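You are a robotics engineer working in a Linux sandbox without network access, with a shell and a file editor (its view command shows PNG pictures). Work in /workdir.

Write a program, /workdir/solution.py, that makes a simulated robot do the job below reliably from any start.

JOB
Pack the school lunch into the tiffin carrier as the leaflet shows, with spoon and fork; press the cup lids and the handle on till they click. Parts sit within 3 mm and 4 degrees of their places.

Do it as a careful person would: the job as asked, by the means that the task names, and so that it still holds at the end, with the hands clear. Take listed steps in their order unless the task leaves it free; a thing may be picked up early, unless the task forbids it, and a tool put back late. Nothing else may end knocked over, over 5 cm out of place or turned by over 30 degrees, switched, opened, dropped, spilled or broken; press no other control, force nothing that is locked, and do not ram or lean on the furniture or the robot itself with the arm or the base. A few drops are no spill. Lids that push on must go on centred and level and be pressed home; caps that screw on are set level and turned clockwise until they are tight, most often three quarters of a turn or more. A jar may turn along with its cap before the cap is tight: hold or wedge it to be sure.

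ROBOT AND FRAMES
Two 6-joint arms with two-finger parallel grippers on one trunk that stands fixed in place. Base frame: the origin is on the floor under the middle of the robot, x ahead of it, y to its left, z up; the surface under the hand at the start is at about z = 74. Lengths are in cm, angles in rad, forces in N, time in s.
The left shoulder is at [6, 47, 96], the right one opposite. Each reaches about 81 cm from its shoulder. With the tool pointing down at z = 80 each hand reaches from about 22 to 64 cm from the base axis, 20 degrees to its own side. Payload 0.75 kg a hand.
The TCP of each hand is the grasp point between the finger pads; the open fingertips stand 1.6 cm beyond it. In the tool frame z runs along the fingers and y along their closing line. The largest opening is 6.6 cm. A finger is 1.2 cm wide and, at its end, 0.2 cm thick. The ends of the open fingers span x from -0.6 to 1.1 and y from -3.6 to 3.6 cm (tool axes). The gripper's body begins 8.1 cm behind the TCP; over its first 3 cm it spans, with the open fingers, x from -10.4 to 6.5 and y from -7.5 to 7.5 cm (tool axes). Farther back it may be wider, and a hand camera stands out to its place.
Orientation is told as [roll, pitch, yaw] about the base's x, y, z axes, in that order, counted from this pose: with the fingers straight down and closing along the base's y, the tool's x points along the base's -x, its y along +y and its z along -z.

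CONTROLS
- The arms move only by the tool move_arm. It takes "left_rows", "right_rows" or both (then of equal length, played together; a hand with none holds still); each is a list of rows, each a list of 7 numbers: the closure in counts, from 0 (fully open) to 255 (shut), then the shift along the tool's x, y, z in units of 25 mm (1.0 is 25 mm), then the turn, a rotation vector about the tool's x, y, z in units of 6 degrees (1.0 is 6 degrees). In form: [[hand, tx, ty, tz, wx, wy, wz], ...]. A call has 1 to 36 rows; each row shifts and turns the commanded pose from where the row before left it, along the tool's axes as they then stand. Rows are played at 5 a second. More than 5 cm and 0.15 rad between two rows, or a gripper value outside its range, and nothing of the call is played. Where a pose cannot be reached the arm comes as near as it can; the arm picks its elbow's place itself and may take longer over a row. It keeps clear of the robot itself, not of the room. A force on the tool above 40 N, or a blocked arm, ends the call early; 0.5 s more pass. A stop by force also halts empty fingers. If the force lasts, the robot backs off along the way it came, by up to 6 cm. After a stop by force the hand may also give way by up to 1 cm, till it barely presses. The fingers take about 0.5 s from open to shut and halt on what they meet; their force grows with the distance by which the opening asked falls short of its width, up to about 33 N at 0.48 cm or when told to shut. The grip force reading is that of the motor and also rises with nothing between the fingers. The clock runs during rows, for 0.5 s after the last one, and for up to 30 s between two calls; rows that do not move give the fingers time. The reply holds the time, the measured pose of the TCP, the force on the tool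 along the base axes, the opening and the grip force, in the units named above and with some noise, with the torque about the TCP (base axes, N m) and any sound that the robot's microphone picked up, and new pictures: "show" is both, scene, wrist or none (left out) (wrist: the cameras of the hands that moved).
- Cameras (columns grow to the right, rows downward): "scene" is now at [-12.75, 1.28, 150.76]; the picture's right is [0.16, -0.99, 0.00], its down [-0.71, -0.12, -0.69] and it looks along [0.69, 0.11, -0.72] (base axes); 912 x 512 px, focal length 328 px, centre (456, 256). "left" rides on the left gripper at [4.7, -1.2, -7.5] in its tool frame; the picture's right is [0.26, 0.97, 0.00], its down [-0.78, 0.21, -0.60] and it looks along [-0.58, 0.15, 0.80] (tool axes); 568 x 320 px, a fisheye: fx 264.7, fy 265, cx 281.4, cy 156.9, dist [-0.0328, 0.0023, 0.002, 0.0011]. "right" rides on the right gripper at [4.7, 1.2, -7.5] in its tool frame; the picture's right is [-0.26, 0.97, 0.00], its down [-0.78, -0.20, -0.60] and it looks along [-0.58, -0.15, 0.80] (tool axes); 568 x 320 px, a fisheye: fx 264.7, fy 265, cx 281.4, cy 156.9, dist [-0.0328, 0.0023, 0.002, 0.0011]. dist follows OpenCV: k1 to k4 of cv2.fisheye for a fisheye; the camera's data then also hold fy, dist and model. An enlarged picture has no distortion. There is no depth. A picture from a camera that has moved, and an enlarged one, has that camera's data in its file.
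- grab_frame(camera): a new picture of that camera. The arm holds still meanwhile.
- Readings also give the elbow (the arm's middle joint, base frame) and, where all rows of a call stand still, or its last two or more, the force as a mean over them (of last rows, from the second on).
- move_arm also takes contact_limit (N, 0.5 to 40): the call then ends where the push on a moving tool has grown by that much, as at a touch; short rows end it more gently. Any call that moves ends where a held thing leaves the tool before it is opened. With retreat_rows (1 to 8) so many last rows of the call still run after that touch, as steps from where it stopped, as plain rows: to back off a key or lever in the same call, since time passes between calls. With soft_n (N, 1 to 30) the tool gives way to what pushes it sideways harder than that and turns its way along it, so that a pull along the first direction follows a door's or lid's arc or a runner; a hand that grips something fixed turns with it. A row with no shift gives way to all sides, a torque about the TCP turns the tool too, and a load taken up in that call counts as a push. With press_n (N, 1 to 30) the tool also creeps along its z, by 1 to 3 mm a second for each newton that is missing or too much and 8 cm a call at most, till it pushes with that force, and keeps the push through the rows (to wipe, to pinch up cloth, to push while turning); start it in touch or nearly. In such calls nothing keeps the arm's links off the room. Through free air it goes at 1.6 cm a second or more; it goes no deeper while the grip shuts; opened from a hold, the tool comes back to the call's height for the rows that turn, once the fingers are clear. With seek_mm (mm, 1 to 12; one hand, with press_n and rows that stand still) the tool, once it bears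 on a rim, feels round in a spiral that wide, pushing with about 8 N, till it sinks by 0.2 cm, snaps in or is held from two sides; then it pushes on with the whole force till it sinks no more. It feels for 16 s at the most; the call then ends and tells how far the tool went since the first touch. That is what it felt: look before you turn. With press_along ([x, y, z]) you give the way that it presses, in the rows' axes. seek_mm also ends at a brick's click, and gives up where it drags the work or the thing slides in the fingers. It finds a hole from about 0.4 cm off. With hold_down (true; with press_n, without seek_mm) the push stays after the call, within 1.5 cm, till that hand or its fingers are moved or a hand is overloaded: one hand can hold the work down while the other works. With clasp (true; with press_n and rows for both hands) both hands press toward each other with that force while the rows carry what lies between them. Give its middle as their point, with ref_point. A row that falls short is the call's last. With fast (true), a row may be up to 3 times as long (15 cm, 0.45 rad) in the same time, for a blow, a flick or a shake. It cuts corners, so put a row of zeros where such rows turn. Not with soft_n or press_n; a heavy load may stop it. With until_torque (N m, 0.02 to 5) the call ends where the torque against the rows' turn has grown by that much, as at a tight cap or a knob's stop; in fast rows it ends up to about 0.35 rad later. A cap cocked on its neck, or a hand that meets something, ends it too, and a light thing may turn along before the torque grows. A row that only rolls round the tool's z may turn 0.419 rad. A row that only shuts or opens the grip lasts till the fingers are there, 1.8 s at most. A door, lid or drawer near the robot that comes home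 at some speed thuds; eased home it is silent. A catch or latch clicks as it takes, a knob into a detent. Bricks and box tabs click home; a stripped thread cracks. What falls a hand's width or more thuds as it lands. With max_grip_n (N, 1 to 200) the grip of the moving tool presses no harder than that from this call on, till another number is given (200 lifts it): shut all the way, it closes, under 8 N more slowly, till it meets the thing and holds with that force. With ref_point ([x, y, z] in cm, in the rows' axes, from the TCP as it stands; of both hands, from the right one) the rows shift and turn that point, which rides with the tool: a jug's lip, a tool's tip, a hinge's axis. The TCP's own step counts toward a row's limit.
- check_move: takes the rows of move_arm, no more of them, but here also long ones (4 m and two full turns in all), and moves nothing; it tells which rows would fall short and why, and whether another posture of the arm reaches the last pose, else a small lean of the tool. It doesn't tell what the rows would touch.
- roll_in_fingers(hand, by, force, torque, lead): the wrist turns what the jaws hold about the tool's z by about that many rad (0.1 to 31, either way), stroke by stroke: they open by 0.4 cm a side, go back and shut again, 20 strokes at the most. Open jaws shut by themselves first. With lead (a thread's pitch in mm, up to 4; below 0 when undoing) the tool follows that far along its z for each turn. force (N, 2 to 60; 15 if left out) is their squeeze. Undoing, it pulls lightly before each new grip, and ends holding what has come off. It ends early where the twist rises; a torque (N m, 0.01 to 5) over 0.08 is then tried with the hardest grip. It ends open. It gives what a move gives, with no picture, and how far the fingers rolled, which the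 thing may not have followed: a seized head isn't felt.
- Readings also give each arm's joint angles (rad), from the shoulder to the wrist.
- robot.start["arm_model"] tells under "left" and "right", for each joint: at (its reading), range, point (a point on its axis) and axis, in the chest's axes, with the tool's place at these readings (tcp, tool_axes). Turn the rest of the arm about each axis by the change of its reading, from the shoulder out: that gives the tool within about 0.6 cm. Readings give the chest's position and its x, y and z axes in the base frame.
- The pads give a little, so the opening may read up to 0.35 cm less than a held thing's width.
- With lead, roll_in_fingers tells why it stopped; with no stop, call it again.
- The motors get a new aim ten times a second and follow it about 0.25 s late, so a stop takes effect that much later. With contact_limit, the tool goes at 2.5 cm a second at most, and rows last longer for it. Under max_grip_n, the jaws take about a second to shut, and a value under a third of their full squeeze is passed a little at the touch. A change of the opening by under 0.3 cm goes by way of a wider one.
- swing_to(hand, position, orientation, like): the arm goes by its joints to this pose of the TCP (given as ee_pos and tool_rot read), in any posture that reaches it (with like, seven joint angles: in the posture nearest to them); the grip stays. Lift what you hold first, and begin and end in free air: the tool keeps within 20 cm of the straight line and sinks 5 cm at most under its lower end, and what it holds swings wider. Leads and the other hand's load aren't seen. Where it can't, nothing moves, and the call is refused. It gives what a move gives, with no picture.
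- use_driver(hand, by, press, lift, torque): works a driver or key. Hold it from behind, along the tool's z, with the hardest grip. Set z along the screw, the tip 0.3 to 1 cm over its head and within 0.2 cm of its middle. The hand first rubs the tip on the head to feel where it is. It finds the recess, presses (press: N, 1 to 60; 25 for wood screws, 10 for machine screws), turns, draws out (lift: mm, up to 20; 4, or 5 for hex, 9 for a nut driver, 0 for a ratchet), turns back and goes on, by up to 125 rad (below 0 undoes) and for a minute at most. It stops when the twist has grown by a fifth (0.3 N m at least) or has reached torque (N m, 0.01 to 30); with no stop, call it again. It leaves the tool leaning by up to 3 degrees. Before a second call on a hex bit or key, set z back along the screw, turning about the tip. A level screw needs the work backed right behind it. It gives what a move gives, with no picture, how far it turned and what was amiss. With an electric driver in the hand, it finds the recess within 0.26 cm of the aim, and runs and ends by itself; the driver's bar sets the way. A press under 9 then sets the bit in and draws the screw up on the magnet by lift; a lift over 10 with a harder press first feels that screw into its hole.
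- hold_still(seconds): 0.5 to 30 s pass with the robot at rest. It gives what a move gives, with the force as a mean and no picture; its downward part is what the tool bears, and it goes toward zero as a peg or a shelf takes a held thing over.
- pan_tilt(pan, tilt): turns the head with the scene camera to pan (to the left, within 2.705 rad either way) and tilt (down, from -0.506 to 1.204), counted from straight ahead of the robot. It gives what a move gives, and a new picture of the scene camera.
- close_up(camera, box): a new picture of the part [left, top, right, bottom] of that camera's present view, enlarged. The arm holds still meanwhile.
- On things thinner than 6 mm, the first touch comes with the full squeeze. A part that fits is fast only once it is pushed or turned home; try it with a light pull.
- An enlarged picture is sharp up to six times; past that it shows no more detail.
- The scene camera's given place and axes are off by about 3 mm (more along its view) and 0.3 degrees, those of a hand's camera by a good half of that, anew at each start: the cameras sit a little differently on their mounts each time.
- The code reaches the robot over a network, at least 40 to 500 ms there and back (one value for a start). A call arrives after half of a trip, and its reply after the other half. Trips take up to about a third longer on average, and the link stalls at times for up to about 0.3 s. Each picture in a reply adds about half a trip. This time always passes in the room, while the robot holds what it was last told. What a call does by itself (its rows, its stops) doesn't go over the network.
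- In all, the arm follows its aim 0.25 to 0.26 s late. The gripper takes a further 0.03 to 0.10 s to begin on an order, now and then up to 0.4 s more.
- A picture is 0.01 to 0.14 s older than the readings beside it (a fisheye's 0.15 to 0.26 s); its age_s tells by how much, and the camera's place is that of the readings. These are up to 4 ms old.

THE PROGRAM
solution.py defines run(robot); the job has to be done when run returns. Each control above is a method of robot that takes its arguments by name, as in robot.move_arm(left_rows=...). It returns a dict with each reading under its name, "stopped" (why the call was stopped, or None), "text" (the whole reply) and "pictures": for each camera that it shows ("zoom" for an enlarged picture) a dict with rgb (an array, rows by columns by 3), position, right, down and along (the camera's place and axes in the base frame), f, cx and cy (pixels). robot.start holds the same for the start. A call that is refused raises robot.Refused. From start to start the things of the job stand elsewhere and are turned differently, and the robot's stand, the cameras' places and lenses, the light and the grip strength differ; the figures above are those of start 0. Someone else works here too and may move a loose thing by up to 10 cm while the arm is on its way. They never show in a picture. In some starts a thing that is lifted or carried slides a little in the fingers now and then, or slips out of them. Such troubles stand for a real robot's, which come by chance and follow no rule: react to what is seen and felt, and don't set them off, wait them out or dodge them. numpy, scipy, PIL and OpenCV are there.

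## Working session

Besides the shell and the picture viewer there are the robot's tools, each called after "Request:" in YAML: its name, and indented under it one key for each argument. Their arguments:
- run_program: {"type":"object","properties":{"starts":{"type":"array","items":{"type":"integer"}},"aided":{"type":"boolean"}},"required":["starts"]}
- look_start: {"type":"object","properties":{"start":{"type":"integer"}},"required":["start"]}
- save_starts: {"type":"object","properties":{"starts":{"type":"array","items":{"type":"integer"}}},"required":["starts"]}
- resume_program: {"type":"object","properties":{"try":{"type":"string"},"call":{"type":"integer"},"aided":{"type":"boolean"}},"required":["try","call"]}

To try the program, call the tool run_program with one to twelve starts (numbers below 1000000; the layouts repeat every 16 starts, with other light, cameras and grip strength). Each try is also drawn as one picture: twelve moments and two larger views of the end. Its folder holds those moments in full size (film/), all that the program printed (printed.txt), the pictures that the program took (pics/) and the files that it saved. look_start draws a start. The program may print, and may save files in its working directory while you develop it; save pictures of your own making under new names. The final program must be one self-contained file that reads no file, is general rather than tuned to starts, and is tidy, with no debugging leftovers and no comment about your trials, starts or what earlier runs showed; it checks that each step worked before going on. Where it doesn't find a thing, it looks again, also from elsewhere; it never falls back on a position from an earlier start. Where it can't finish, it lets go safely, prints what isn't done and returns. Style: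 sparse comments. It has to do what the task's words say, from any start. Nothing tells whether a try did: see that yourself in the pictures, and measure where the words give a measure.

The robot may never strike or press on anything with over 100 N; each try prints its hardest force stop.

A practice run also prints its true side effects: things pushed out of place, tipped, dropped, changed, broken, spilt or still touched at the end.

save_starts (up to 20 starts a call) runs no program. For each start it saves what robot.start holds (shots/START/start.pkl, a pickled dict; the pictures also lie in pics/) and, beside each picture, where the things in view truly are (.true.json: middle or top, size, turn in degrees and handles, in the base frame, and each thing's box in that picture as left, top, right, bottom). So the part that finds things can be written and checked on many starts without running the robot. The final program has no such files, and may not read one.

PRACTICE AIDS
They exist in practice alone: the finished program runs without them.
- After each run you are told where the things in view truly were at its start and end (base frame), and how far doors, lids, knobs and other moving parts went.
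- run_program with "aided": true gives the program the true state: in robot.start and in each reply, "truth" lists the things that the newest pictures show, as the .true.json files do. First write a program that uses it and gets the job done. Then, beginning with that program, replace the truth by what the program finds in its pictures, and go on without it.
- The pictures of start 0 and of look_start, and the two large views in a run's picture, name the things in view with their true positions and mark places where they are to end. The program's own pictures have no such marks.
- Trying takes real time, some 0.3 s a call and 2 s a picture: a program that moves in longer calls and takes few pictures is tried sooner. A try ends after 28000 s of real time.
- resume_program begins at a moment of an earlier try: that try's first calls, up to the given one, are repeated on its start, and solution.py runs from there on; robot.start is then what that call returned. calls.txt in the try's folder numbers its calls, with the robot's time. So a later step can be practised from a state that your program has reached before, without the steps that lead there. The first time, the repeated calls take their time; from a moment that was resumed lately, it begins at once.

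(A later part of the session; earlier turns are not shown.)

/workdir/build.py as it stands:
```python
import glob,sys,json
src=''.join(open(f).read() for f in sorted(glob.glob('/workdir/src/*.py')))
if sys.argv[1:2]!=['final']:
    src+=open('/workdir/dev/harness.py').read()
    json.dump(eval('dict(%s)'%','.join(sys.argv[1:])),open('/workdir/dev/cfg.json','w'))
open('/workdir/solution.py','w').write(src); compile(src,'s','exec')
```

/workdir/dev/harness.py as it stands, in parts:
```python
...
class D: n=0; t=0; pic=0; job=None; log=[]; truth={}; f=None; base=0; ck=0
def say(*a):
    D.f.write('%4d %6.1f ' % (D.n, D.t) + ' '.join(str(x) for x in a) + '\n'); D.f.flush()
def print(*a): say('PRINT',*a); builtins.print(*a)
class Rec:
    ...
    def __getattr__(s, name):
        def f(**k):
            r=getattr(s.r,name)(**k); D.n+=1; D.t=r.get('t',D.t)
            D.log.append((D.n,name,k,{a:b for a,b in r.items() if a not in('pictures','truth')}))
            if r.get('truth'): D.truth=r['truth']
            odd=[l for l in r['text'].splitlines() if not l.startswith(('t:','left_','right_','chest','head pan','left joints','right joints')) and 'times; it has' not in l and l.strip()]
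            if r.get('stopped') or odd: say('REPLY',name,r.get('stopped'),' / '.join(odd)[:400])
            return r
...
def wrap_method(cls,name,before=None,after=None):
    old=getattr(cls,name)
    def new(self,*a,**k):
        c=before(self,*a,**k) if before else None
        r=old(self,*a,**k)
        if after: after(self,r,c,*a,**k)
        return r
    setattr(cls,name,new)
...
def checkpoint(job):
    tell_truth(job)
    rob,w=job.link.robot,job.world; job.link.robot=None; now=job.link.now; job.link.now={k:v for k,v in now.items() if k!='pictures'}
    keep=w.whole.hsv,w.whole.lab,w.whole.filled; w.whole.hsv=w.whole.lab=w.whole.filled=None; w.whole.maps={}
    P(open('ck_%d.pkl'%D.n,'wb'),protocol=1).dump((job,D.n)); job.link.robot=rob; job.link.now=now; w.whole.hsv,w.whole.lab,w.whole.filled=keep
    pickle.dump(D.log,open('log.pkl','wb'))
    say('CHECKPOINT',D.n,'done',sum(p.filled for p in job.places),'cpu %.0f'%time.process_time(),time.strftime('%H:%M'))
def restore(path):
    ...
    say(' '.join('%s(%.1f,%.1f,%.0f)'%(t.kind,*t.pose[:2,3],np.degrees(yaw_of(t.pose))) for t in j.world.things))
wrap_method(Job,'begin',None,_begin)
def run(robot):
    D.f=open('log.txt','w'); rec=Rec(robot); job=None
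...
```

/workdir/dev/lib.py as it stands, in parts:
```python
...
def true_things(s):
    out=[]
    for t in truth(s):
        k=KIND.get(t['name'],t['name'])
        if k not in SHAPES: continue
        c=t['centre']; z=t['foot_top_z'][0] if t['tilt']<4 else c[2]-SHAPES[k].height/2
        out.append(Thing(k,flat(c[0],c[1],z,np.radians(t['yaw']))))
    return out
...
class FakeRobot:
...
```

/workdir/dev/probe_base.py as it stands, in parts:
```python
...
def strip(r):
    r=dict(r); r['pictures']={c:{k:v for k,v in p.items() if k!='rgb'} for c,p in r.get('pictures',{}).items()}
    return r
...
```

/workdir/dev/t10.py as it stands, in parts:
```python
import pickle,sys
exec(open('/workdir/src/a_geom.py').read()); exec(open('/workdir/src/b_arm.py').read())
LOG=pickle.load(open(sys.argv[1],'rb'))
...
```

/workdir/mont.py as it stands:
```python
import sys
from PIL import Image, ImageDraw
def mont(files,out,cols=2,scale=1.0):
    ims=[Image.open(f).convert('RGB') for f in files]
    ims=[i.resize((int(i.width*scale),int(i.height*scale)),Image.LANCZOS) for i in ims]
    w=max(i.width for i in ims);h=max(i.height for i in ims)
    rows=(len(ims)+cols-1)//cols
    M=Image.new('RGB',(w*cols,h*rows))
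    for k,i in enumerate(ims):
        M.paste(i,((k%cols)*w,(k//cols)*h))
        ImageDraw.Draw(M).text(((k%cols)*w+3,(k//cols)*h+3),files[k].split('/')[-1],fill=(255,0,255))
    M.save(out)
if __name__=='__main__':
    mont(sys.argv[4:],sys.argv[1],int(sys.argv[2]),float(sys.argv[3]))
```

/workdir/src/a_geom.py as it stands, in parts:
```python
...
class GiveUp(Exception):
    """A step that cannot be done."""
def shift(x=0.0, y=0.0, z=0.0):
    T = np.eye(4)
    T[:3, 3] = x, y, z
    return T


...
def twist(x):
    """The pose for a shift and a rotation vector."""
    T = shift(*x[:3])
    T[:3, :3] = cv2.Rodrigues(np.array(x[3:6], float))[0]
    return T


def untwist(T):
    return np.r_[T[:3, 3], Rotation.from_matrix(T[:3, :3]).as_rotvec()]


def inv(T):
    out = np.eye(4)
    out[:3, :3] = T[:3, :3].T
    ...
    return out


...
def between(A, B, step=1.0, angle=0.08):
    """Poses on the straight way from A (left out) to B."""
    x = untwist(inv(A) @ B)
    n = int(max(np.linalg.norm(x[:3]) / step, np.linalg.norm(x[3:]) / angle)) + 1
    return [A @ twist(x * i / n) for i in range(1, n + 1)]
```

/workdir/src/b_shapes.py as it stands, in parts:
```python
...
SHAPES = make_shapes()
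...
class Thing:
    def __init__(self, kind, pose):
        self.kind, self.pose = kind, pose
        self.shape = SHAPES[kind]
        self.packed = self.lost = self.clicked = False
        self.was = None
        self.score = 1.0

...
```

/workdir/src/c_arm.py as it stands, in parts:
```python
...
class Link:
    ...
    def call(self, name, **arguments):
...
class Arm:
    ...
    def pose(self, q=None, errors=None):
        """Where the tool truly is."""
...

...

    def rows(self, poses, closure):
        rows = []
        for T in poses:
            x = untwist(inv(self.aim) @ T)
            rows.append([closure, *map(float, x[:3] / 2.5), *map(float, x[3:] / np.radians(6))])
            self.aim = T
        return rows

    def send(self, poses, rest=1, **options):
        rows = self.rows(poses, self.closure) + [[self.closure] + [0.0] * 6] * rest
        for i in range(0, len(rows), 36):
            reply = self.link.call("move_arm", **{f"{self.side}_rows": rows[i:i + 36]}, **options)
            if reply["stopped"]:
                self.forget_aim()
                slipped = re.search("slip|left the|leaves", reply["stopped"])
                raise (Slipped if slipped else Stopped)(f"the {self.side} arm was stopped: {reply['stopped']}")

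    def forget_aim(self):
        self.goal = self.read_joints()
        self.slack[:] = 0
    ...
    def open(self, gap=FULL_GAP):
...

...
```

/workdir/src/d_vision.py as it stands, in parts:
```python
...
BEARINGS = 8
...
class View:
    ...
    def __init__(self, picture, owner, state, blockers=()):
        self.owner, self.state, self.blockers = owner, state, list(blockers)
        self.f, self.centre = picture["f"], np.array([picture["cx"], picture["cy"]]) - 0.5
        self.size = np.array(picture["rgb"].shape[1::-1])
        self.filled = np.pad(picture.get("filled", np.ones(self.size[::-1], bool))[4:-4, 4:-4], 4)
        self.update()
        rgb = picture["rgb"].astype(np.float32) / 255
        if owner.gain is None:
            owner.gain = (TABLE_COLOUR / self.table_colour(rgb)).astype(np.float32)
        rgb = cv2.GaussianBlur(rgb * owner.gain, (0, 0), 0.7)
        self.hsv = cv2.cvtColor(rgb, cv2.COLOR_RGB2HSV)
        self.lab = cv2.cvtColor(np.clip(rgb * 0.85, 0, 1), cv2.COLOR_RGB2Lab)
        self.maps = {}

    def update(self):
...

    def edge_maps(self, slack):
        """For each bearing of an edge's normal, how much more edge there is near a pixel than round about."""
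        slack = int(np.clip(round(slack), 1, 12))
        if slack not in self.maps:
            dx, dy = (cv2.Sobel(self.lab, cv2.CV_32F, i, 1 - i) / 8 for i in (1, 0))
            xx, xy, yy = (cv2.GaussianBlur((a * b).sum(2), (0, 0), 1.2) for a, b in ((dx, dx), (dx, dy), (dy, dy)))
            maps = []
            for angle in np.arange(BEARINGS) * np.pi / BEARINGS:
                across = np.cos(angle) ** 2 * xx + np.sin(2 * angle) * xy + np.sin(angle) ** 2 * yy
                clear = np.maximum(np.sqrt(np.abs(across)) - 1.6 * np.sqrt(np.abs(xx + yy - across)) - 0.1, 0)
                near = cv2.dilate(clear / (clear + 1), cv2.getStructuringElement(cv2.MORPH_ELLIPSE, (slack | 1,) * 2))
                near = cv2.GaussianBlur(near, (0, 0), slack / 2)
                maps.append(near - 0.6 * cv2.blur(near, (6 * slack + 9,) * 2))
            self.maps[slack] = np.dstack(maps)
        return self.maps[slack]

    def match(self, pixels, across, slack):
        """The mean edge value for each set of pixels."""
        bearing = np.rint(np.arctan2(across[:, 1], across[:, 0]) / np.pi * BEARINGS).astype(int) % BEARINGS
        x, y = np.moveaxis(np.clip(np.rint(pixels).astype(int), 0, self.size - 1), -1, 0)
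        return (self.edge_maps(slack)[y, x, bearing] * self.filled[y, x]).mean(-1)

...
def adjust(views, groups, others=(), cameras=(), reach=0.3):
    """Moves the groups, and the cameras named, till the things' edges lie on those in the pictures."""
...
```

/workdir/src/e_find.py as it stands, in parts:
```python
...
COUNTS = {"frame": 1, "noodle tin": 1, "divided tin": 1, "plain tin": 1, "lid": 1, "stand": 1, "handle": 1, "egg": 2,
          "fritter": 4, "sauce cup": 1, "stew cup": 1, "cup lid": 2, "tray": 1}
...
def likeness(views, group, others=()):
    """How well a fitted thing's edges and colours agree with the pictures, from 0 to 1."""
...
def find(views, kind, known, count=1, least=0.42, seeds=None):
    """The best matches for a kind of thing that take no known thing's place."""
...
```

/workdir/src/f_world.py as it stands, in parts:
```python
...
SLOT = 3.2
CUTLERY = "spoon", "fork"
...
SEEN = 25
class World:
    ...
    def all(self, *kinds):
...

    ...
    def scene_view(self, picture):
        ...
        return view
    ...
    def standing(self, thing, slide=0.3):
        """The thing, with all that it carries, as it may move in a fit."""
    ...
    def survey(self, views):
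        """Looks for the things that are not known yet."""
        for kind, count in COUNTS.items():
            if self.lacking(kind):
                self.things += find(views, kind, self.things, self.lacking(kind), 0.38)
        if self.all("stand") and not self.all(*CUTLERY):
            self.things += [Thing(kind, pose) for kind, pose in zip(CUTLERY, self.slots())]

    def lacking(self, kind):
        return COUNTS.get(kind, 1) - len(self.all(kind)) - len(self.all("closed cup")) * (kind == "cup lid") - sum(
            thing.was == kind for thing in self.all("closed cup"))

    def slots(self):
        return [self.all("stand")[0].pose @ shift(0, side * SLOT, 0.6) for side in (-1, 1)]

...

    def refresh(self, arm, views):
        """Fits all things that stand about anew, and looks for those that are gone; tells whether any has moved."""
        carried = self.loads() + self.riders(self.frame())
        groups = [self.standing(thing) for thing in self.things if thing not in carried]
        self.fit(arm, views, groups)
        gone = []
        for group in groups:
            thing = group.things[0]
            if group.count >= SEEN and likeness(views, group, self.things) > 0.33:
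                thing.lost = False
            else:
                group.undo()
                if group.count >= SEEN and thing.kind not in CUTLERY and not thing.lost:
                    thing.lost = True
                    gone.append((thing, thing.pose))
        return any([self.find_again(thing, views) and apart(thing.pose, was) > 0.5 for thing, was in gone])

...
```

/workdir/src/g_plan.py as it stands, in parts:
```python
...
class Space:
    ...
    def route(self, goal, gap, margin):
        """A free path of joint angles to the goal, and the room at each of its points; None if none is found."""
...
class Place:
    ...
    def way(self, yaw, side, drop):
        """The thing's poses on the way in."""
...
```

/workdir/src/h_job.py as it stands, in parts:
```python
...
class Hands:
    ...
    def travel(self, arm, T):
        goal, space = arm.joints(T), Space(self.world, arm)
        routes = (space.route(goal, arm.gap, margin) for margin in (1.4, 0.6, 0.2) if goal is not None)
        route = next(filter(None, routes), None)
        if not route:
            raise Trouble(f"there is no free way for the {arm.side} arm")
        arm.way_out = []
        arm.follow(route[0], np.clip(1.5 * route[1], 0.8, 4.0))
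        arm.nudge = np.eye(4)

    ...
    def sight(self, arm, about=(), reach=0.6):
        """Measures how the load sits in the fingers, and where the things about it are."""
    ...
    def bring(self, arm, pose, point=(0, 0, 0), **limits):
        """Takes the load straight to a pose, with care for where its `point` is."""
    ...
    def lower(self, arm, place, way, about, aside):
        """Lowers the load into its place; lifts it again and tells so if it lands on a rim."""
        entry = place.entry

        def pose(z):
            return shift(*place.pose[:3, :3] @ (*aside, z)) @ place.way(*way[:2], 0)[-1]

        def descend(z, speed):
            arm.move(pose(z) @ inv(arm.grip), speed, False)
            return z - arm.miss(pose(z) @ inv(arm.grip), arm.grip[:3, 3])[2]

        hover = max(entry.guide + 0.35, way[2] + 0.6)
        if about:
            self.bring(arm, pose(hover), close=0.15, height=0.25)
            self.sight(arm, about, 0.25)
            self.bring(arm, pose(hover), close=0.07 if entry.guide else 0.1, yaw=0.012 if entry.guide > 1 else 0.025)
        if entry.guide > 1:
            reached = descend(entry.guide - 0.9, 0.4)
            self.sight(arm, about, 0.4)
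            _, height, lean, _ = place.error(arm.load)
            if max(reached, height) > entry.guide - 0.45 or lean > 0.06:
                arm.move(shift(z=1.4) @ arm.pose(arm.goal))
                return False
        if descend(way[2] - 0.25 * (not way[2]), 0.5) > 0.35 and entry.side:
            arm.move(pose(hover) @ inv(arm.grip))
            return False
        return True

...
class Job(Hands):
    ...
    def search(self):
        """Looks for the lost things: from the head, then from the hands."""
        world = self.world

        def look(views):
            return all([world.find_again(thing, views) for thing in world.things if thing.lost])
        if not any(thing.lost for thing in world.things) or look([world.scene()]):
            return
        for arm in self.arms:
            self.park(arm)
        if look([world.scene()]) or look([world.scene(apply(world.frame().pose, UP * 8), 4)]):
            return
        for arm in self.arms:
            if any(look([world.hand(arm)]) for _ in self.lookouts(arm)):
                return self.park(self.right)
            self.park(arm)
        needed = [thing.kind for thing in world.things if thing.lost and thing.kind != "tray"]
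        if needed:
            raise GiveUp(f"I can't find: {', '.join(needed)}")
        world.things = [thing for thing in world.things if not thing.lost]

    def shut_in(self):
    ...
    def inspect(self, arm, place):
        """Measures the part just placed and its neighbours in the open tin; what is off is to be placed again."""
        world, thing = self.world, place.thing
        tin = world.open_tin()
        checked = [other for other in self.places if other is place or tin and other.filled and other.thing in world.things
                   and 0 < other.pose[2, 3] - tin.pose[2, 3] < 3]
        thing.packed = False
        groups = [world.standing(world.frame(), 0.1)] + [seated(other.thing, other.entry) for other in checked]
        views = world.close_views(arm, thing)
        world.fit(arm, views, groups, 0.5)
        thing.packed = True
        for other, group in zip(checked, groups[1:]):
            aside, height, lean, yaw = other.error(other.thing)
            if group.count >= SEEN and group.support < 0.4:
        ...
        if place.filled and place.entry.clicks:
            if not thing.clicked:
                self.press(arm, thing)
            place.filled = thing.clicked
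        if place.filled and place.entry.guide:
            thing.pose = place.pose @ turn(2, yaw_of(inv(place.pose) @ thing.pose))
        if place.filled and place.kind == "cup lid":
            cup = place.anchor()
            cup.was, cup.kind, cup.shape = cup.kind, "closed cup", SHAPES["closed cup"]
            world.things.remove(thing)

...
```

View /workdir/runs/015_start4/f0031.jpg

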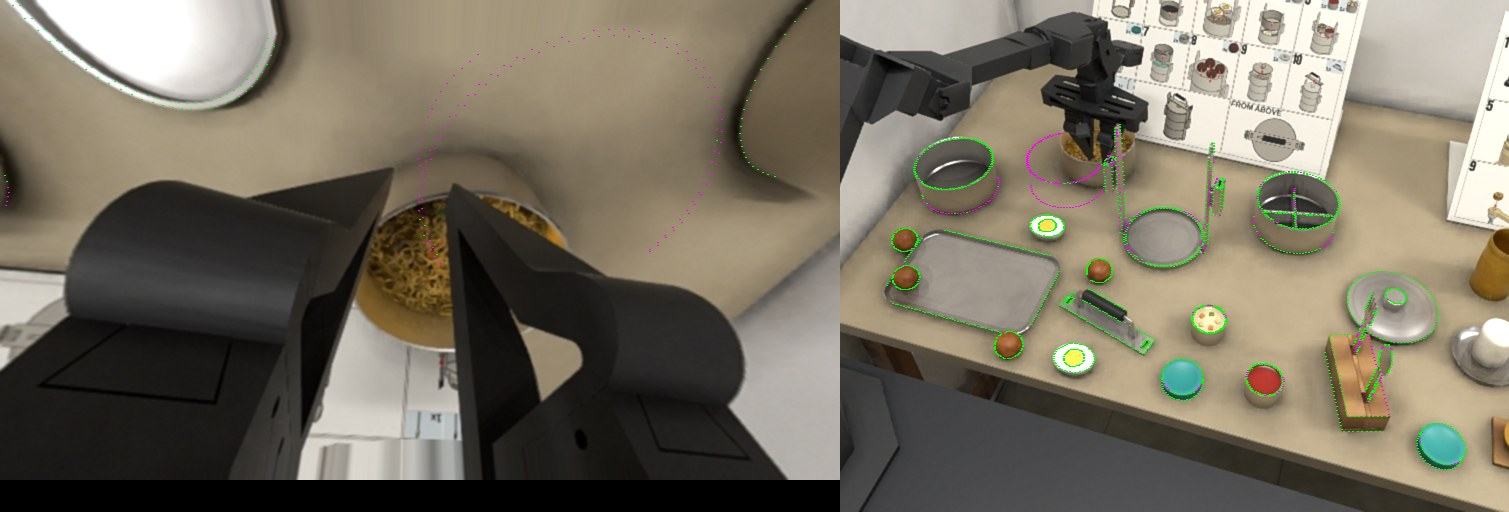

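```bash
cd /workdir; cat > dev/ed.py <<'E'
def sub(p,a,b,n=1):
    p='/workdir/'+p; s=open(p).read(); assert s.count(a)>=1,(p,a); assert n==0 or s.count(a)==n,(p,a,s.count(a)); open(p,'w').write(s.replace(a,b))
E
cd dev; python3 - <<'E'
from ed import sub
sub('src/c_arm.py','''    def rows(self, poses, closure):
        rows = []
        for T in poses:
            x = untwist(inv(self.aim) @ T)
            rows.append([closure, *map(float, x[:3] / 2.5), *map(float, x[3:] / np.radians(6))])
            self.aim = T
        return rows

    def send(self, poses, rest=1, **options):
        rows = self.rows(poses, self.closure) + [[self.closure] + [0.0] * 6] * rest
        for i in range(0, len(rows), 36):
            reply = self.link.call("move_arm", **{f"{self.side}_rows": rows[i:i + 36]}, **options)
''','''    def send(self, poses, rest=1, **options):
        aims = [self.aim]
        for T in poses:
            aims += between(aims[-1], T, 4.8, 0.145)
        aims += aims[-1:] * rest
        for i in range(0, len(aims) - 1, 36):
            part = aims[i:i + 37]
            steps = [untwist(inv(A) @ B) / np.repeat([2.5, np.radians(6)], 3) for A, B in zip(part, part[1:])]
            reply = self.link.call("move_arm", **{f"{self.side}_rows": [[self.closure, *map(float, x)] for x in steps]}, **options)
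            self.aim = part[-1]
''')
sub('src/a_geom.py','return [A @ twist(x * i / n) for i in range(1, n + 1)]','return [A @ twist(x * i / n) for i in range(1, n)] + [B]')
sub('src/h_job.py','np.clip(1.5 * route[1], 0.8, 4.0)','np.clip(1.5 * route[1], 0.8, 3.5)')
s=open('/workdir/src/d_vision.py').read()
a=s.index('    def edge_maps('); b=s.index('    def match(')
s=s[:a]+'''    @functools.lru_cache(16)
    def edge_maps(self, slack):
        """For each bearing of an edge's normal, how much more edge there is near a pixel than round about (per cent)."""
        dx, dy = (cv2.Sobel(self.lab, cv2.CV_32F, i, 1 - i) / 8 for i in (1, 0))
        xx, xy, yy = (cv2.GaussianBlur((a * b).sum(2), (0, 0), 1.2) for a, b in ((dx, dx), (dx, dy), (dy, dy)))
        maps = []
        for angle in np.arange(BEARINGS, dtype=np.float32) * np.float32(np.pi / BEARINGS):
            across = np.cos(angle) ** 2 * xx + np.sin(2 * angle) * xy + np.sin(angle) ** 2 * yy
            clear = np.maximum(np.sqrt(np.abs(across)) - 1.6 * np.sqrt(np.abs(xx + yy - across)) - 0.1, 0)
            near = cv2.dilate(clear / (clear + 1), cv2.getStructuringElement(cv2.MORPH_ELLIPSE, (slack | 1,) * 2))
            near = cv2.GaussianBlur(near, (0, 0), slack / 2)
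            maps.append(np.rint(100 * (near - 0.6 * cv2.blur(near, (6 * slack + 9,) * 2)) * self.filled).astype(np.int8))
        return np.dstack(maps)

'''+s[b:]
open('/workdir/src/d_vision.py','w').write(s)
sub('src/d_vision.py','''        return (self.edge_maps(slack)[y, x, bearing] * self.filled[y, x]).mean(-1)''','''        return self.edge_maps(int(np.clip(round(slack), 1, 12)))[y, x, bearing].mean(-1) / 100''')
sub('src/d_vision.py','        self.maps = {}\n','')
sub('dev/harness.py','; w.whole.maps={}','')
sub('dev/harness.py',"and l.strip()]","and l.strip() and l!='taken']")
sub('dev/harness.py',"time.strftime('%H:%M'))","time.strftime('%H:%M'),'MB',__import__('resource').getrusage(0).ru_maxrss//1024)")
sub('dev/harness.py',"wrap_method(Job,'begin',None,_begin)","wrap_method(Job,'begin',None,_begin)\nwrap_method(World,'survey',None,lambda w,r,c,v:(any(map(w.lacking,COUNTS)) or D.n<8) and say('survey lacking',[k for k in COUNTS if w.lacking(k)],'cpu %.0f'%time.process_time(),' '.join('%s %.2f'%(t.kind[:4],t.score) for t in w.things)))")
sub('src/h_job.py','and 0 < other.pose[2, 3] - tin.pose[2, 3] < 3]','and 0.4 < other.pose[2, 3] - tin.pose[2, 3] < 3]')
sub('src/h_job.py','''        if descend(way[2] - 0.25 * (not way[2]), 0.5) > 0.35 and entry.side:
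''','''        if about and not entry.guide:
            self.bring(arm, pose(way[2] + 0.05), close=0.08, height=0.12, yaw=0.025, tries=3)
        elif descend(way[2] - 0.25 * (not way[2]), 0.5) > 0.35 and entry.side:
''')
sub('src/h_job.py','''        hover = max(entry.guide + 0.35, way[2] + 0.6)
        if about:
            self.bring(arm, pose(hover), close=0.15, height=0.25)
            self.sight(arm, about, 0.25)
            self.bring(arm, pose(hover), close=0.07 if entry.guide else 0.1, yaw=0.012 if entry.guide > 1 else 0.025)
''','''        hover = max(entry.guide + 0.35, way[2] + 0.7)
        if about:
            self.bring(arm, pose(hover), close=0.15, height=0.25)
            self.sight(arm, about, 0.25)
        if entry.guide:
            self.bring(arm, pose(hover), close=0.07, yaw=0.012 if entry.guide > 1 else 0.025)
''')
# the stand is told from other wood by the stems in its slots
sub('src/f_world.py','''                self.things += find(views, kind, self.things, self.lacking(kind), 0.38)
        if self.all("stand") and not self.all(*CUTLERY):
            self.things += [Thing(kind, pose) for kind, pose in zip(CUTLERY, self.slots())]
''','''                found = find(views, kind, self.things, 4 if kind == "stand" else self.lacking(kind), 0.38)
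                self.things += self.with_cutlery(views, found) if kind == "stand" else found
''')
s=open('/workdir/src/f_world.py').read()
a=s.index('    def slots('); b=s.index('    def refresh(')
s=s[:a]+'''    def with_cutlery(self, views, stands):
        """The likeliest stand with the spoon and the fork in their slots; nothing if no stand holds any."""
        others, best = [thing for thing in self.things if thing.kind not in (*CUTLERY, "stand")], (0.2, [])
        for stand, side in itertools.product(stands, (-1, 1)):
            pair = [Thing(kind, stand.pose @ shift(0, side * y, 0.6)) for kind, y in zip(CUTLERY, (SLOT, -SLOT))]
            groups = [self.standing(piece) for piece in pair]
            adjust(views, groups, [stand, *others], reach=0.5)
            best = max(best, (stand.score * np.mean([group.support for group in groups]), [stand, *pair]), key=first)
        return best[1]

    def sort_cutlery(self, views):
        """Tells which slot of the stand holds the spoon and which the fork."""
        found = self.with_cutlery(views, self.all("stand"))
        if found:
            self.things = [thing for thing in self.things if thing.kind not in CUTLERY] + found[1:]

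'''+s[b:]
open('/workdir/src/f_world.py','w').write(s)
sub('src/f_world.py','''        for kind, count in COUNTS.items():
            if self.lacking(kind):''','''        for kind in COUNTS:
            if self.lacking(kind):''')
sub('src/f_world.py','''        return COUNTS.get(kind, 1) - len(self.all(kind)) - len(self.all("closed cup")) * (kind == "cup lid") - sum(
            thing.was == kind for thing in self.all("closed cup"))''','''        return COUNTS[kind] - len(self.all(kind))''')
sub('src/b_shapes.py','        self.was = None\n','')
sub('src/h_job.py','cup.was, cup.kind, cup.shape = cup.kind, "closed cup", SHAPES["closed cup"]','cup.kind, cup.shape = "closed cup", SHAPES["closed cup"]')
E
cat > t36.py <<'E'
# survey on the saved start pictures (upsampled), stand only reported
from lib import *
import resource
for s in map(int,sys.argv[1:]):
    st=pickle.load(open(f'/workdir/shots/{s}/start.pkl','rb')); J=Job(FakeRobot(st)); W=J.world; t0=time.time()
    v=W.scene_view(st['pictures']['scene']); T=true_things(s); W.things=[t for t in T if t.kind not in CUTLERY]
    c=find([v],'stand',W.things,4,0.2); tr=np.mean([t.pose[:2,3] for t in T if t.kind in CUTLERY],0)
    o=[]
    for x in c:
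        r=W.with_cutlery([v],[x]); o.append('%s %.2f %s'%(x.pose[:2,3],x.score,bool(r)))
    r=W.with_cutlery([v],c); print(s,tr,r and r[0].pose[:2,3],o,'%.0fs'%(time.time()-t0),resource.getrusage(0).ru_maxrss//1024)
E
export OMP_NUM_THREADS=1 OPENBLAS_NUM_THREADS=1; python3 t36.py 0 3 4 6 9 12 13
```

```text
0 [ 34.2  -10.15] [ 33.75 -10.33] ['[ 33.75 -10.33] 0.99 True', '[ 33.1  -28.46] 0.48 False'] 3s 158
3 [37.9  -8.05] [37.73 -8.06] ['[37.73 -8.06] 0.92 True', '[ 33.32 -28.3 ] 0.48 False'] 2s 178
4 [36.55 -6.8 ] [36.38 -6.87] ['[36.38 -6.87] 0.72 True', '[ 33.46 -28.44] 0.49 False'] 2s 194
6 [37.4 -8.2] [37.15 -8.47] ['[37.15 -8.47] 0.94 True', '[ 33.26 -28.55] 0.49 False'] 2s 215
9 [37.45 -7.1 ] [37.54 -6.86] ['[37.54 -6.86] 1.00 True', '[ 33.73 -28.05] 0.48 False'] 2s 232
12 [ 36.8  -10.25] [ 36.69 -10.73] ['[ 36.69 -10.73] 0.45 True', '[ 33.46 -28.32] 0.45 False'] 2s 251
13 [38.75 -6.2 ] [38.81 -5.5 ] ['[38.81 -5.5 ] 0.90 True', '[ 33.68 -27.51] 0.49 False'] 2s 267
```

```bash
cd /workdir/dev; python3 - <<'E'
from ed import sub
sub('src/f_world.py','''                found = find(views, kind, self.things, 4 if kind == "stand" else self.lacking(kind), 0.38)
                self.things += self.with_cutlery(views, found) if kind == "stand" else found
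''','''                self.things += (self.with_cutlery(views, find(views, kind, self.things, 4, 0.25)) if kind == "stand"
                                else find(views, kind, self.things, self.lacking(kind), 0.38))
''')
sub('src/f_world.py','(0.2, [])','(0.12, [])')
sub('src/f_world.py','''            thing = group.things[0]
            if group.count >= SEEN and likeness(views, group, self.things) > 0.33:''','''            thing = group.things[0]
            if group.count >= SEEN and (group.support if thing.kind == "stand" else likeness(views, group, self.things)) > 0.33:''')
sub('src/h_job.py','''        needed = [thing.kind for thing in world.things if thing.lost and thing.kind != "tray"]
        if needed:
            raise GiveUp(f"I can't find: {', '.join(needed)}")
        world.things = [thing for thing in world.things if not thing.lost]
''','''        needed = [thing.kind for thing in world.things if thing.lost and thing.kind not in ("tray", "stand")]
        if needed:
            raise GiveUp(f"I can't find: {', '.join(needed)}")
        for thing in world.things:
            thing.lost = False
''')
E
cd ..; python3 build.py
```

```text
(no output)
```

Request:
run_program:
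  starts: [3,6,12]
  aided: true

```text
start 3: the program ran to its end; ended at 506 s after 219 calls; force stops 0; side effects: none; picture: runs/016_start3/film.png
truly, at the start (base frame, cm): tiffin carrier frame middle [52.9, 22.5, 83.8], turned -90.0 degrees; noodle tin middle [59.5, 38.7, 76.8], turned 89.0 degrees; plain tin middle [56.0, 53.4, 76.8], turned 98.0 degrees; divided tin middle [59.1, 5.7, 76.8], turned 106.0 degrees; tiffin carrier lid middle [59.4, -11.0, 75.4], turned 88.0 degrees; boiled egg half middle [30.5, 30.1, 75.0], turned -145.0 degrees; boiled egg half middle [47.3, 34.8, 75.0], turned -93.0 degrees; sweet rice fritter middle [28.8, 44.6, 75.4], turned 18.0 degrees; sweet rice fritter middle [32.6, 38.1, 75.9], turned 105.0 degrees; sweet rice fritter middle [37.8, 48.5, 75.8], turned -54.0 degrees; sweet rice fritter middle [32.5, 60.0, 75.4], turned -30.0 degrees; stew cup middle [32.7, 2.2, 75.5], turned -165.0 degrees; sauce cup middle [44.4, 5.8, 75.5], turned 37.0 degrees; tiffin spoon middle [34.7, -8.1, 81.1], turned -89.0 degrees; tiffin fork middle [41.1, -8.0, 81.1], turned -89.0 degrees; carrier handle middle [40.6, 23.1, 76.4], turned 85.0 degrees
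truly, at the end (base frame, cm): tiffin carrier frame middle [52.9, 22.5, 83.8], turned -90.0 degrees; noodle tin middle [52.8, 22.5, 77.2], turned 19.0 degrees; plain tin middle [52.9, 22.4, 82.2], turned 5.0 degrees; divided tin middle [59.1, 5.7, 76.8], turned 106.0 degrees; tiffin carrier lid middle [59.4, -11.0, 75.4], turned 88.0 degrees; sweet rice fritter middle [28.8, 44.6, 75.4], turned 18.0 degrees; sweet rice fritter middle [32.6, 38.1, 75.9], turned 105.0 degrees; sweet rice fritter middle [37.8, 48.5, 75.8], turned -54.0 degrees; sweet rice fritter middle [32.5, 60.0, 75.4], turned -30.0 degrees; stew cup middle [32.7, 2.2, 75.5], turned -165.0 degrees; sauce cup middle [52.8, 19.7, 81.7], turned -2.0 degrees; tiffin spoon middle [34.7, -8.1, 81.1], turned -89.0 degrees; tiffin fork middle [41.1, -8.0, 81.1], turned -89.0 degrees; carrier handle middle [40.6, 23.1, 76.4], turned 85.0 degrees; teal cup lid middle [31.5, 13.0, 74.6], turned -59.0 degrees; teal cup lid middle [32.8, -15.9, 74.6], turned 56.0 degrees
Trying again: something has been moved.
Trying again: something has been moved.
Trying again: something has been moved.
Trying again: something has been moved.
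Trying again: something has been moved.
Trying again: something has been moved.
Trying again: something has been moved.
Trying again: something has been moved.
Stopping: the stew cup does not get to its place
left: ['stew cup', 'cup lid', 'cup lid', 'divided tin', 'fritter', 'fritter', 'fritter', 'fritter', 'lid', 'handle', 'spoon', 'fork']

start 6: the program ran to its end; ended at 763 s after 287 calls; force stops 0; side effects: none; picture: runs/016_start6/film.png
truly, at the start (base frame, cm): tiffin carrier frame middle [53.6, 23.1, 83.8], turned -88.0 degrees; noodle tin middle [60.4, 39.4, 76.8], turned 90.0 degrees; plain tin middle [52.9, 53.4, 76.8], turned 91.0 degrees; divided tin middle [57.9, 5.5, 76.8], turned 110.0 degrees; tiffin carrier lid middle [52.4, -9.0, 75.4], turned 90.0 degrees; boiled egg half middle [41.1, 10.1, 75.0], turned 167.0 degrees; boiled egg half middle [37.2, 38.0, 75.3], turned -179.0 degrees; sweet rice fritter middle [32.0, 25.1, 75.4], turned -6.0 degrees; sweet rice fritter middle [38.7, 44.6, 75.8], turned 49.0 degrees; sweet rice fritter middle [32.6, 60.4, 75.4], turned -36.0 degrees; sweet rice fritter middle [39.0, 51.7, 75.8], turned -73.0 degrees; stew cup middle [45.9, 2.7, 75.5], turned 66.0 degrees; sauce cup middle [33.4, -16.2, 75.5], turned -153.0 degrees; tiffin spoon middle [34.2, -8.2, 81.1], turned -90.0 degrees; tiffin fork middle [40.6, -8.2, 81.1], turned -90.0 degrees; carrier handle middle [39.6, 23.1, 76.4], turned -84.0 degrees
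truly, at the end (base frame, cm): tiffin carrier frame middle [53.6, 23.1, 83.8], turned -88.0 degrees; noodle tin middle [53.6, 23.0, 77.2], turned 172.0 degrees; plain tin middle [53.7, 22.9, 82.2], turned 13.0 degrees; divided tin middle [57.9, 5.5, 76.8], turned 110.0 degrees; tiffin carrier lid middle [52.4, -9.0, 75.4], turned 90.0 degrees; sweet rice fritter middle [32.0, 25.1, 75.4], turned -6.0 degrees; sweet rice fritter middle [38.7, 44.6, 75.8], turned 49.0 degrees; sweet rice fritter middle [32.6, 60.4, 75.4], turned -36.0 degrees; sweet rice fritter middle [39.0, 51.7, 75.8], turned -73.0 degrees; stew cup middle [45.9, 2.7, 75.5], turned 66.0 degrees; sauce cup middle [53.7, 20.3, 81.7], turned 117.0 degrees; tiffin spoon middle [34.2, -8.2, 81.1], turned -90.0 degrees; tiffin fork middle [40.6, -8.2, 81.1], turned -90.0 degrees; carrier handle middle [39.6, 23.1, 76.4], turned -84.0 degrees; teal cup lid middle [32.5, 14.8, 74.6], turned -36.0 degrees; teal cup lid middle [32.2, 5.0, 74.6], turned -37.0 degrees
Trying again: there is no free way for the left arm.
Trying again: something has been moved.
Trying again: something has been moved.
Trying again: something has been moved.
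Trying again: something has been moved.
Trying again: something has been moved.
Trying again: something has been moved.
Trying again: something has been moved.
Trying again: something has been moved.
Trying again: something has been moved.
Stopping: the stew cup does not get to its place
left: ['stew cup', 'cup lid', 'cup lid', 'divided tin', 'fritter', 'fritter', 'fritter', 'fritter', 'lid', 'handle', 'spoon', 'fork']

start 12: the program ran to its end; ended at 599 s after 230 calls; force stops 0; side effects: none; picture: runs/016_start12/film.png
truly, at the start (base frame, cm): tiffin carrier frame middle [52.9, 22.5, 83.8], turned -90.0 degrees; noodle tin middle [59.0, 39.6, 76.8], turned 85.0 degrees; plain tin middle [58.0, 55.5, 76.8], turned 92.0 degrees; divided tin middle [57.9, 5.5, 76.8], turned 110.0 degrees; tiffin carrier lid middle [57.7, -10.8, 75.4], turned 91.0 degrees; boiled egg half middle [34.9, 40.9, 75.3], turned -105.0 degrees; boiled egg half middle [40.9, 38.4, 75.3], turned -90.0 degrees; sweet rice fritter middle [39.1, 59.9, 75.4], turned 160.0 degrees; sweet rice fritter middle [31.1, 22.7, 75.4], turned 43.0 degrees; sweet rice fritter middle [31.6, 29.5, 75.4], turned 177.0 degrees; sweet rice fritter middle [36.6, 51.0, 75.8], turned 154.0 degrees; stew cup middle [41.0, 9.2, 75.5], turned -133.0 degrees; sauce cup middle [40.0, -0.8, 75.5], turned 59.0 degrees; tiffin spoon middle [33.8, -11.4, 81.1], turned -69.0 degrees; tiffin fork middle [39.8, -9.1, 81.1], turned -69.0 degrees; carrier handle middle [40.8, 21.9, 76.4], turned -81.0 degrees
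truly, at the end (base frame, cm): tiffin carrier frame middle [52.9, 22.5, 83.8], turned -90.0 degrees; noodle tin middle [52.9, 22.4, 77.2], turned -46.0 degrees; plain tin middle [52.9, 22.4, 82.2], turned 17.0 degrees; divided tin middle [57.9, 5.5, 76.8], turned 110.0 degrees; tiffin carrier lid middle [57.7, -10.8, 75.4], turned 91.0 degrees; sweet rice fritter middle [39.1, 59.9, 75.4], turned 160.0 degrees; sweet rice fritter middle [31.1, 22.7, 75.4], turned 43.0 degrees; sweet rice fritter middle [31.6, 29.5, 75.4], turned 177.0 degrees; sweet rice fritter middle [36.6, 51.0, 75.8], turned 154.0 degrees; stew cup middle [41.0, 9.2, 75.5], turned -133.0 degrees; sauce cup middle [52.8, 19.8, 81.7], turned 38.0 degrees; tiffin spoon middle [33.8, -11.4, 81.1], turned -69.0 degrees; tiffin fork middle [39.8, -9.1, 81.1], turned -69.0 degrees; carrier handle middle [40.8, 21.9, 76.4], turned -81.0 degrees; teal cup lid middle [32.6, 11.1, 74.6], turned 22.0 degrees; teal cup lid middle [31.6, 2.1, 74.6], turned -141.0 degrees
Trying again: something has been moved.
Trying again: something has been moved.
Trying again: something has been moved.
Trying again: something has been moved.
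Trying again: something has been moved.
Trying again: something has been moved.
Trying again: something has been moved.
Trying again: something has been moved.
Stopping: the stew cup does not get to its place
left: ['stew cup', 'cup lid', 'cup lid', 'divided tin', 'fritter', 'fritter', 'fritter', 'fritter', 'lid', 'handle', 'spoon', 'fork']
```

```bash
cd /workdir; grep -v TRUTH runs/016_start3/log.txt | grep -A14 -m1 "TAKE left stew" | cut -c1-260; grep "survey\|CHECKPOINT" runs/016_start6/log.txt | cut -c1-260 | head -24; grep -B6 -A8 "no free way" runs/016_start6/log.txt | cut -c1-230; f=$(grep -A2 -m1 "TAKE left stew" runs/016_start3/log.txt | grep -o "f0[0-9]*" | head -1); g=$(grep -A2 -m1 "TAKE left stew" runs/016_start12/log.txt | grep -o "f0[0-9]*" | head -1); python3 mont.py pics/a.png 1 1 runs/016_start3/$f.jpg runs/016_start12/$g.jpg
```

```text
 164  321.8 TAKE left stew cup [32.46  1.93 73.96] lean 8 w 4.4/6.2
 168  335.3   fit f0168 cam [0.03 -0.14 0.05 | -0.1 -0.1 -0.0] divided tin 0.94/116 [-0.30 -0.02 -0.01 | -0.0 0.0 -2.5] tray 0.38/85 [-0.08 -0.01 -0.00 | -0.0 -0.0 -0.0]
 168  335.3 FIND stew cup False [32.46  1.93 73.96] -> [32.46  1.93 73.96]
 168  335.3 PRINT Trying again: something has been moved.
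 168  335.3 CHECKPOINT 168 done 5 cpu 92 16:58 MB 485
 169  335.3 FIND stew cup False [32.46  1.93 73.96] -> [32.46  1.93 73.96]
 171  345.6 FIND stew cup True [32.46  1.93 73.96] -> [32.36  1.93 74.  ]
 171  345.6 TAKE left stew cup [32.36  1.93 74.  ] lean 8 w 4.4/6.2
 175  359.7   fit f0175 cam [-0.01 -0.14 0.08 | -0.1 -0.0 0.0] tray 0.36/87 [0.01 0.00 -0.00 | -0.0 0.0 0.0]
 175  359.7 FIND stew cup False [32.36  1.93 74.  ] -> [32.36  1.93 74.  ]
 175  359.7 PRINT Trying again: something has been moved.
 175  359.7 CHECKPOINT 175 done 5 cpu 102 16:59 MB 485
 176  359.7 FIND stew cup False [32.36  1.93 74.  ] -> [32.36  1.93 74.  ]
 178  369.8 FIND stew cup True [32.36  1.93 74.  ] -> [32.35  1.93 74.  ]
 178  369.8 TAKE left stew cup [32.35  1.93 74.  ] lean 8 w 4.4/6.2
   4    5.0 survey lacking [] cpu 19 fram 0.77 nood 0.74 divi 0.83 plai 0.89 lid 0.91 stan 0.78 spoo 1.00 fork 1.00 hand 0.89 egg 1.00 egg 1.00 frit 1.00 frit 1.00 frit 1.00 frit 1.00 sauc 0.72 stew 0.80 cup  0.92 cup  0.89 tray 0.71
  27   79.7 CHECKPOINT 27 done 0 cpu 41 16:52 MB 493
  56  140.2 CHECKPOINT 56 done 1 cpu 49 16:53 MB 493
  70  168.3 CHECKPOINT 70 done 1 cpu 54 16:54 MB 493
  83  192.9 CHECKPOINT 83 done 1 cpu 59 16:54 MB 493
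 110  231.2 CHECKPOINT 110 done 2 cpu 67 16:56 MB 493
 138  277.3 CHECKPOINT 138 done 3 cpu 73 16:57 MB 493
 170  328.7 CHECKPOINT 170 done 4 cpu 80 16:58 MB 493
 176  375.9 CHECKPOINT 176 done 4 cpu 107 16:59 MB 493
 202  441.1 CHECKPOINT 202 done 4 cpu 135 17:01 MB 493
 231  481.6 CHECKPOINT 231 done 5 cpu 145 17:03 MB 493
 236  493.9 CHECKPOINT 236 done 5 cpu 157 17:03 MB 493
 243  527.3 CHECKPOINT 243 done 5 cpu 179 17:04 MB 493
 250  561.0 CHECKPOINT 250 done 5 cpu 198 17:05 MB 493
 257  596.8 CHECKPOINT 257 done 5 cpu 219 17:06 MB 493
 264  632.8 CHECKPOINT 264 done 5 cpu 242 17:07 MB 493
 271  671.5 CHECKPOINT 271 done 5 cpu 265 17:08 MB 493
 278  707.6 CHECKPOINT 278 done 5 cpu 286 17:09 MB 493
 285  746.0 CHECKPOINT 285 done 5 cpu 311 17:10 MB 493
  65  161.4   settle True 0 [0.05 0.01 0.08 | -0.1 -0.2 -0.0]
  66  164.0   shut 5.01 6.8
  67  166.5   move z9.3 [-0.10 0.00 -0.05 | 0.2 -0.1 -0.0] F [6.1, -5.4, -4.0]
  69  166.5   fit f0069 cam [-0.00 0.01 -0.00 | -0.0 0.0 0.0] egg 0.80/75 [0.09 0.01 0.07 | 0.9 -2.4 -0.1]
  69  166.5   grip off [0.03 0.01 -0.23 | 0.7 -2.7 -0.4] gap 5.01
  69  166.5 PUT egg [56.41 22.81 77.19] way [0. 0. 0.]
  69  166.5 PRINT Trying again: there is no free way for the left arm.
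  70  168.3   move z9.3 [-0.09 -0.00 -0.15 | 0.2 0.0 0.0] F [6.5, -6.7, -2.8]
  70  168.3 TRUTH frame [53.6, 23.1, 83.8] yaw -88.0 tilt 0.0 mine [53.91 22.79] -89.7 | noodle tin [ 0.1 -0. ] z[0.4 6. ] yaw -100 tilt 0
  70  168.3 CHECKPOINT 70 done 1 cpu 54 16:54 MB 493
  71  168.3 FIND stew cup False [45.81  2.33 73.91] -> [45.81  2.33 73.91]
  73  174.6 FIND stew cup True [45.81  2.33 73.91] -> [45.72  2.34 74.  ]
  73  174.6 PUT egg [53. 38. 74.] way [0. 0. 0.]
  76  180.2   fit f0076 cam [-0.06 -0.02 0.03 | -0.1 -0.1 0.1] tray 0.37/156 [0.00 0.48 0.00 | -0.0 -0.0 -0.2]
  78  180.2   fit f0078 cam [0.00 0.05 -0.02 | -0.0 0.0 0.0] egg 0.93/115 [-0.09 -0.08 -0.04 | -0.5 1.2 0.2]
```

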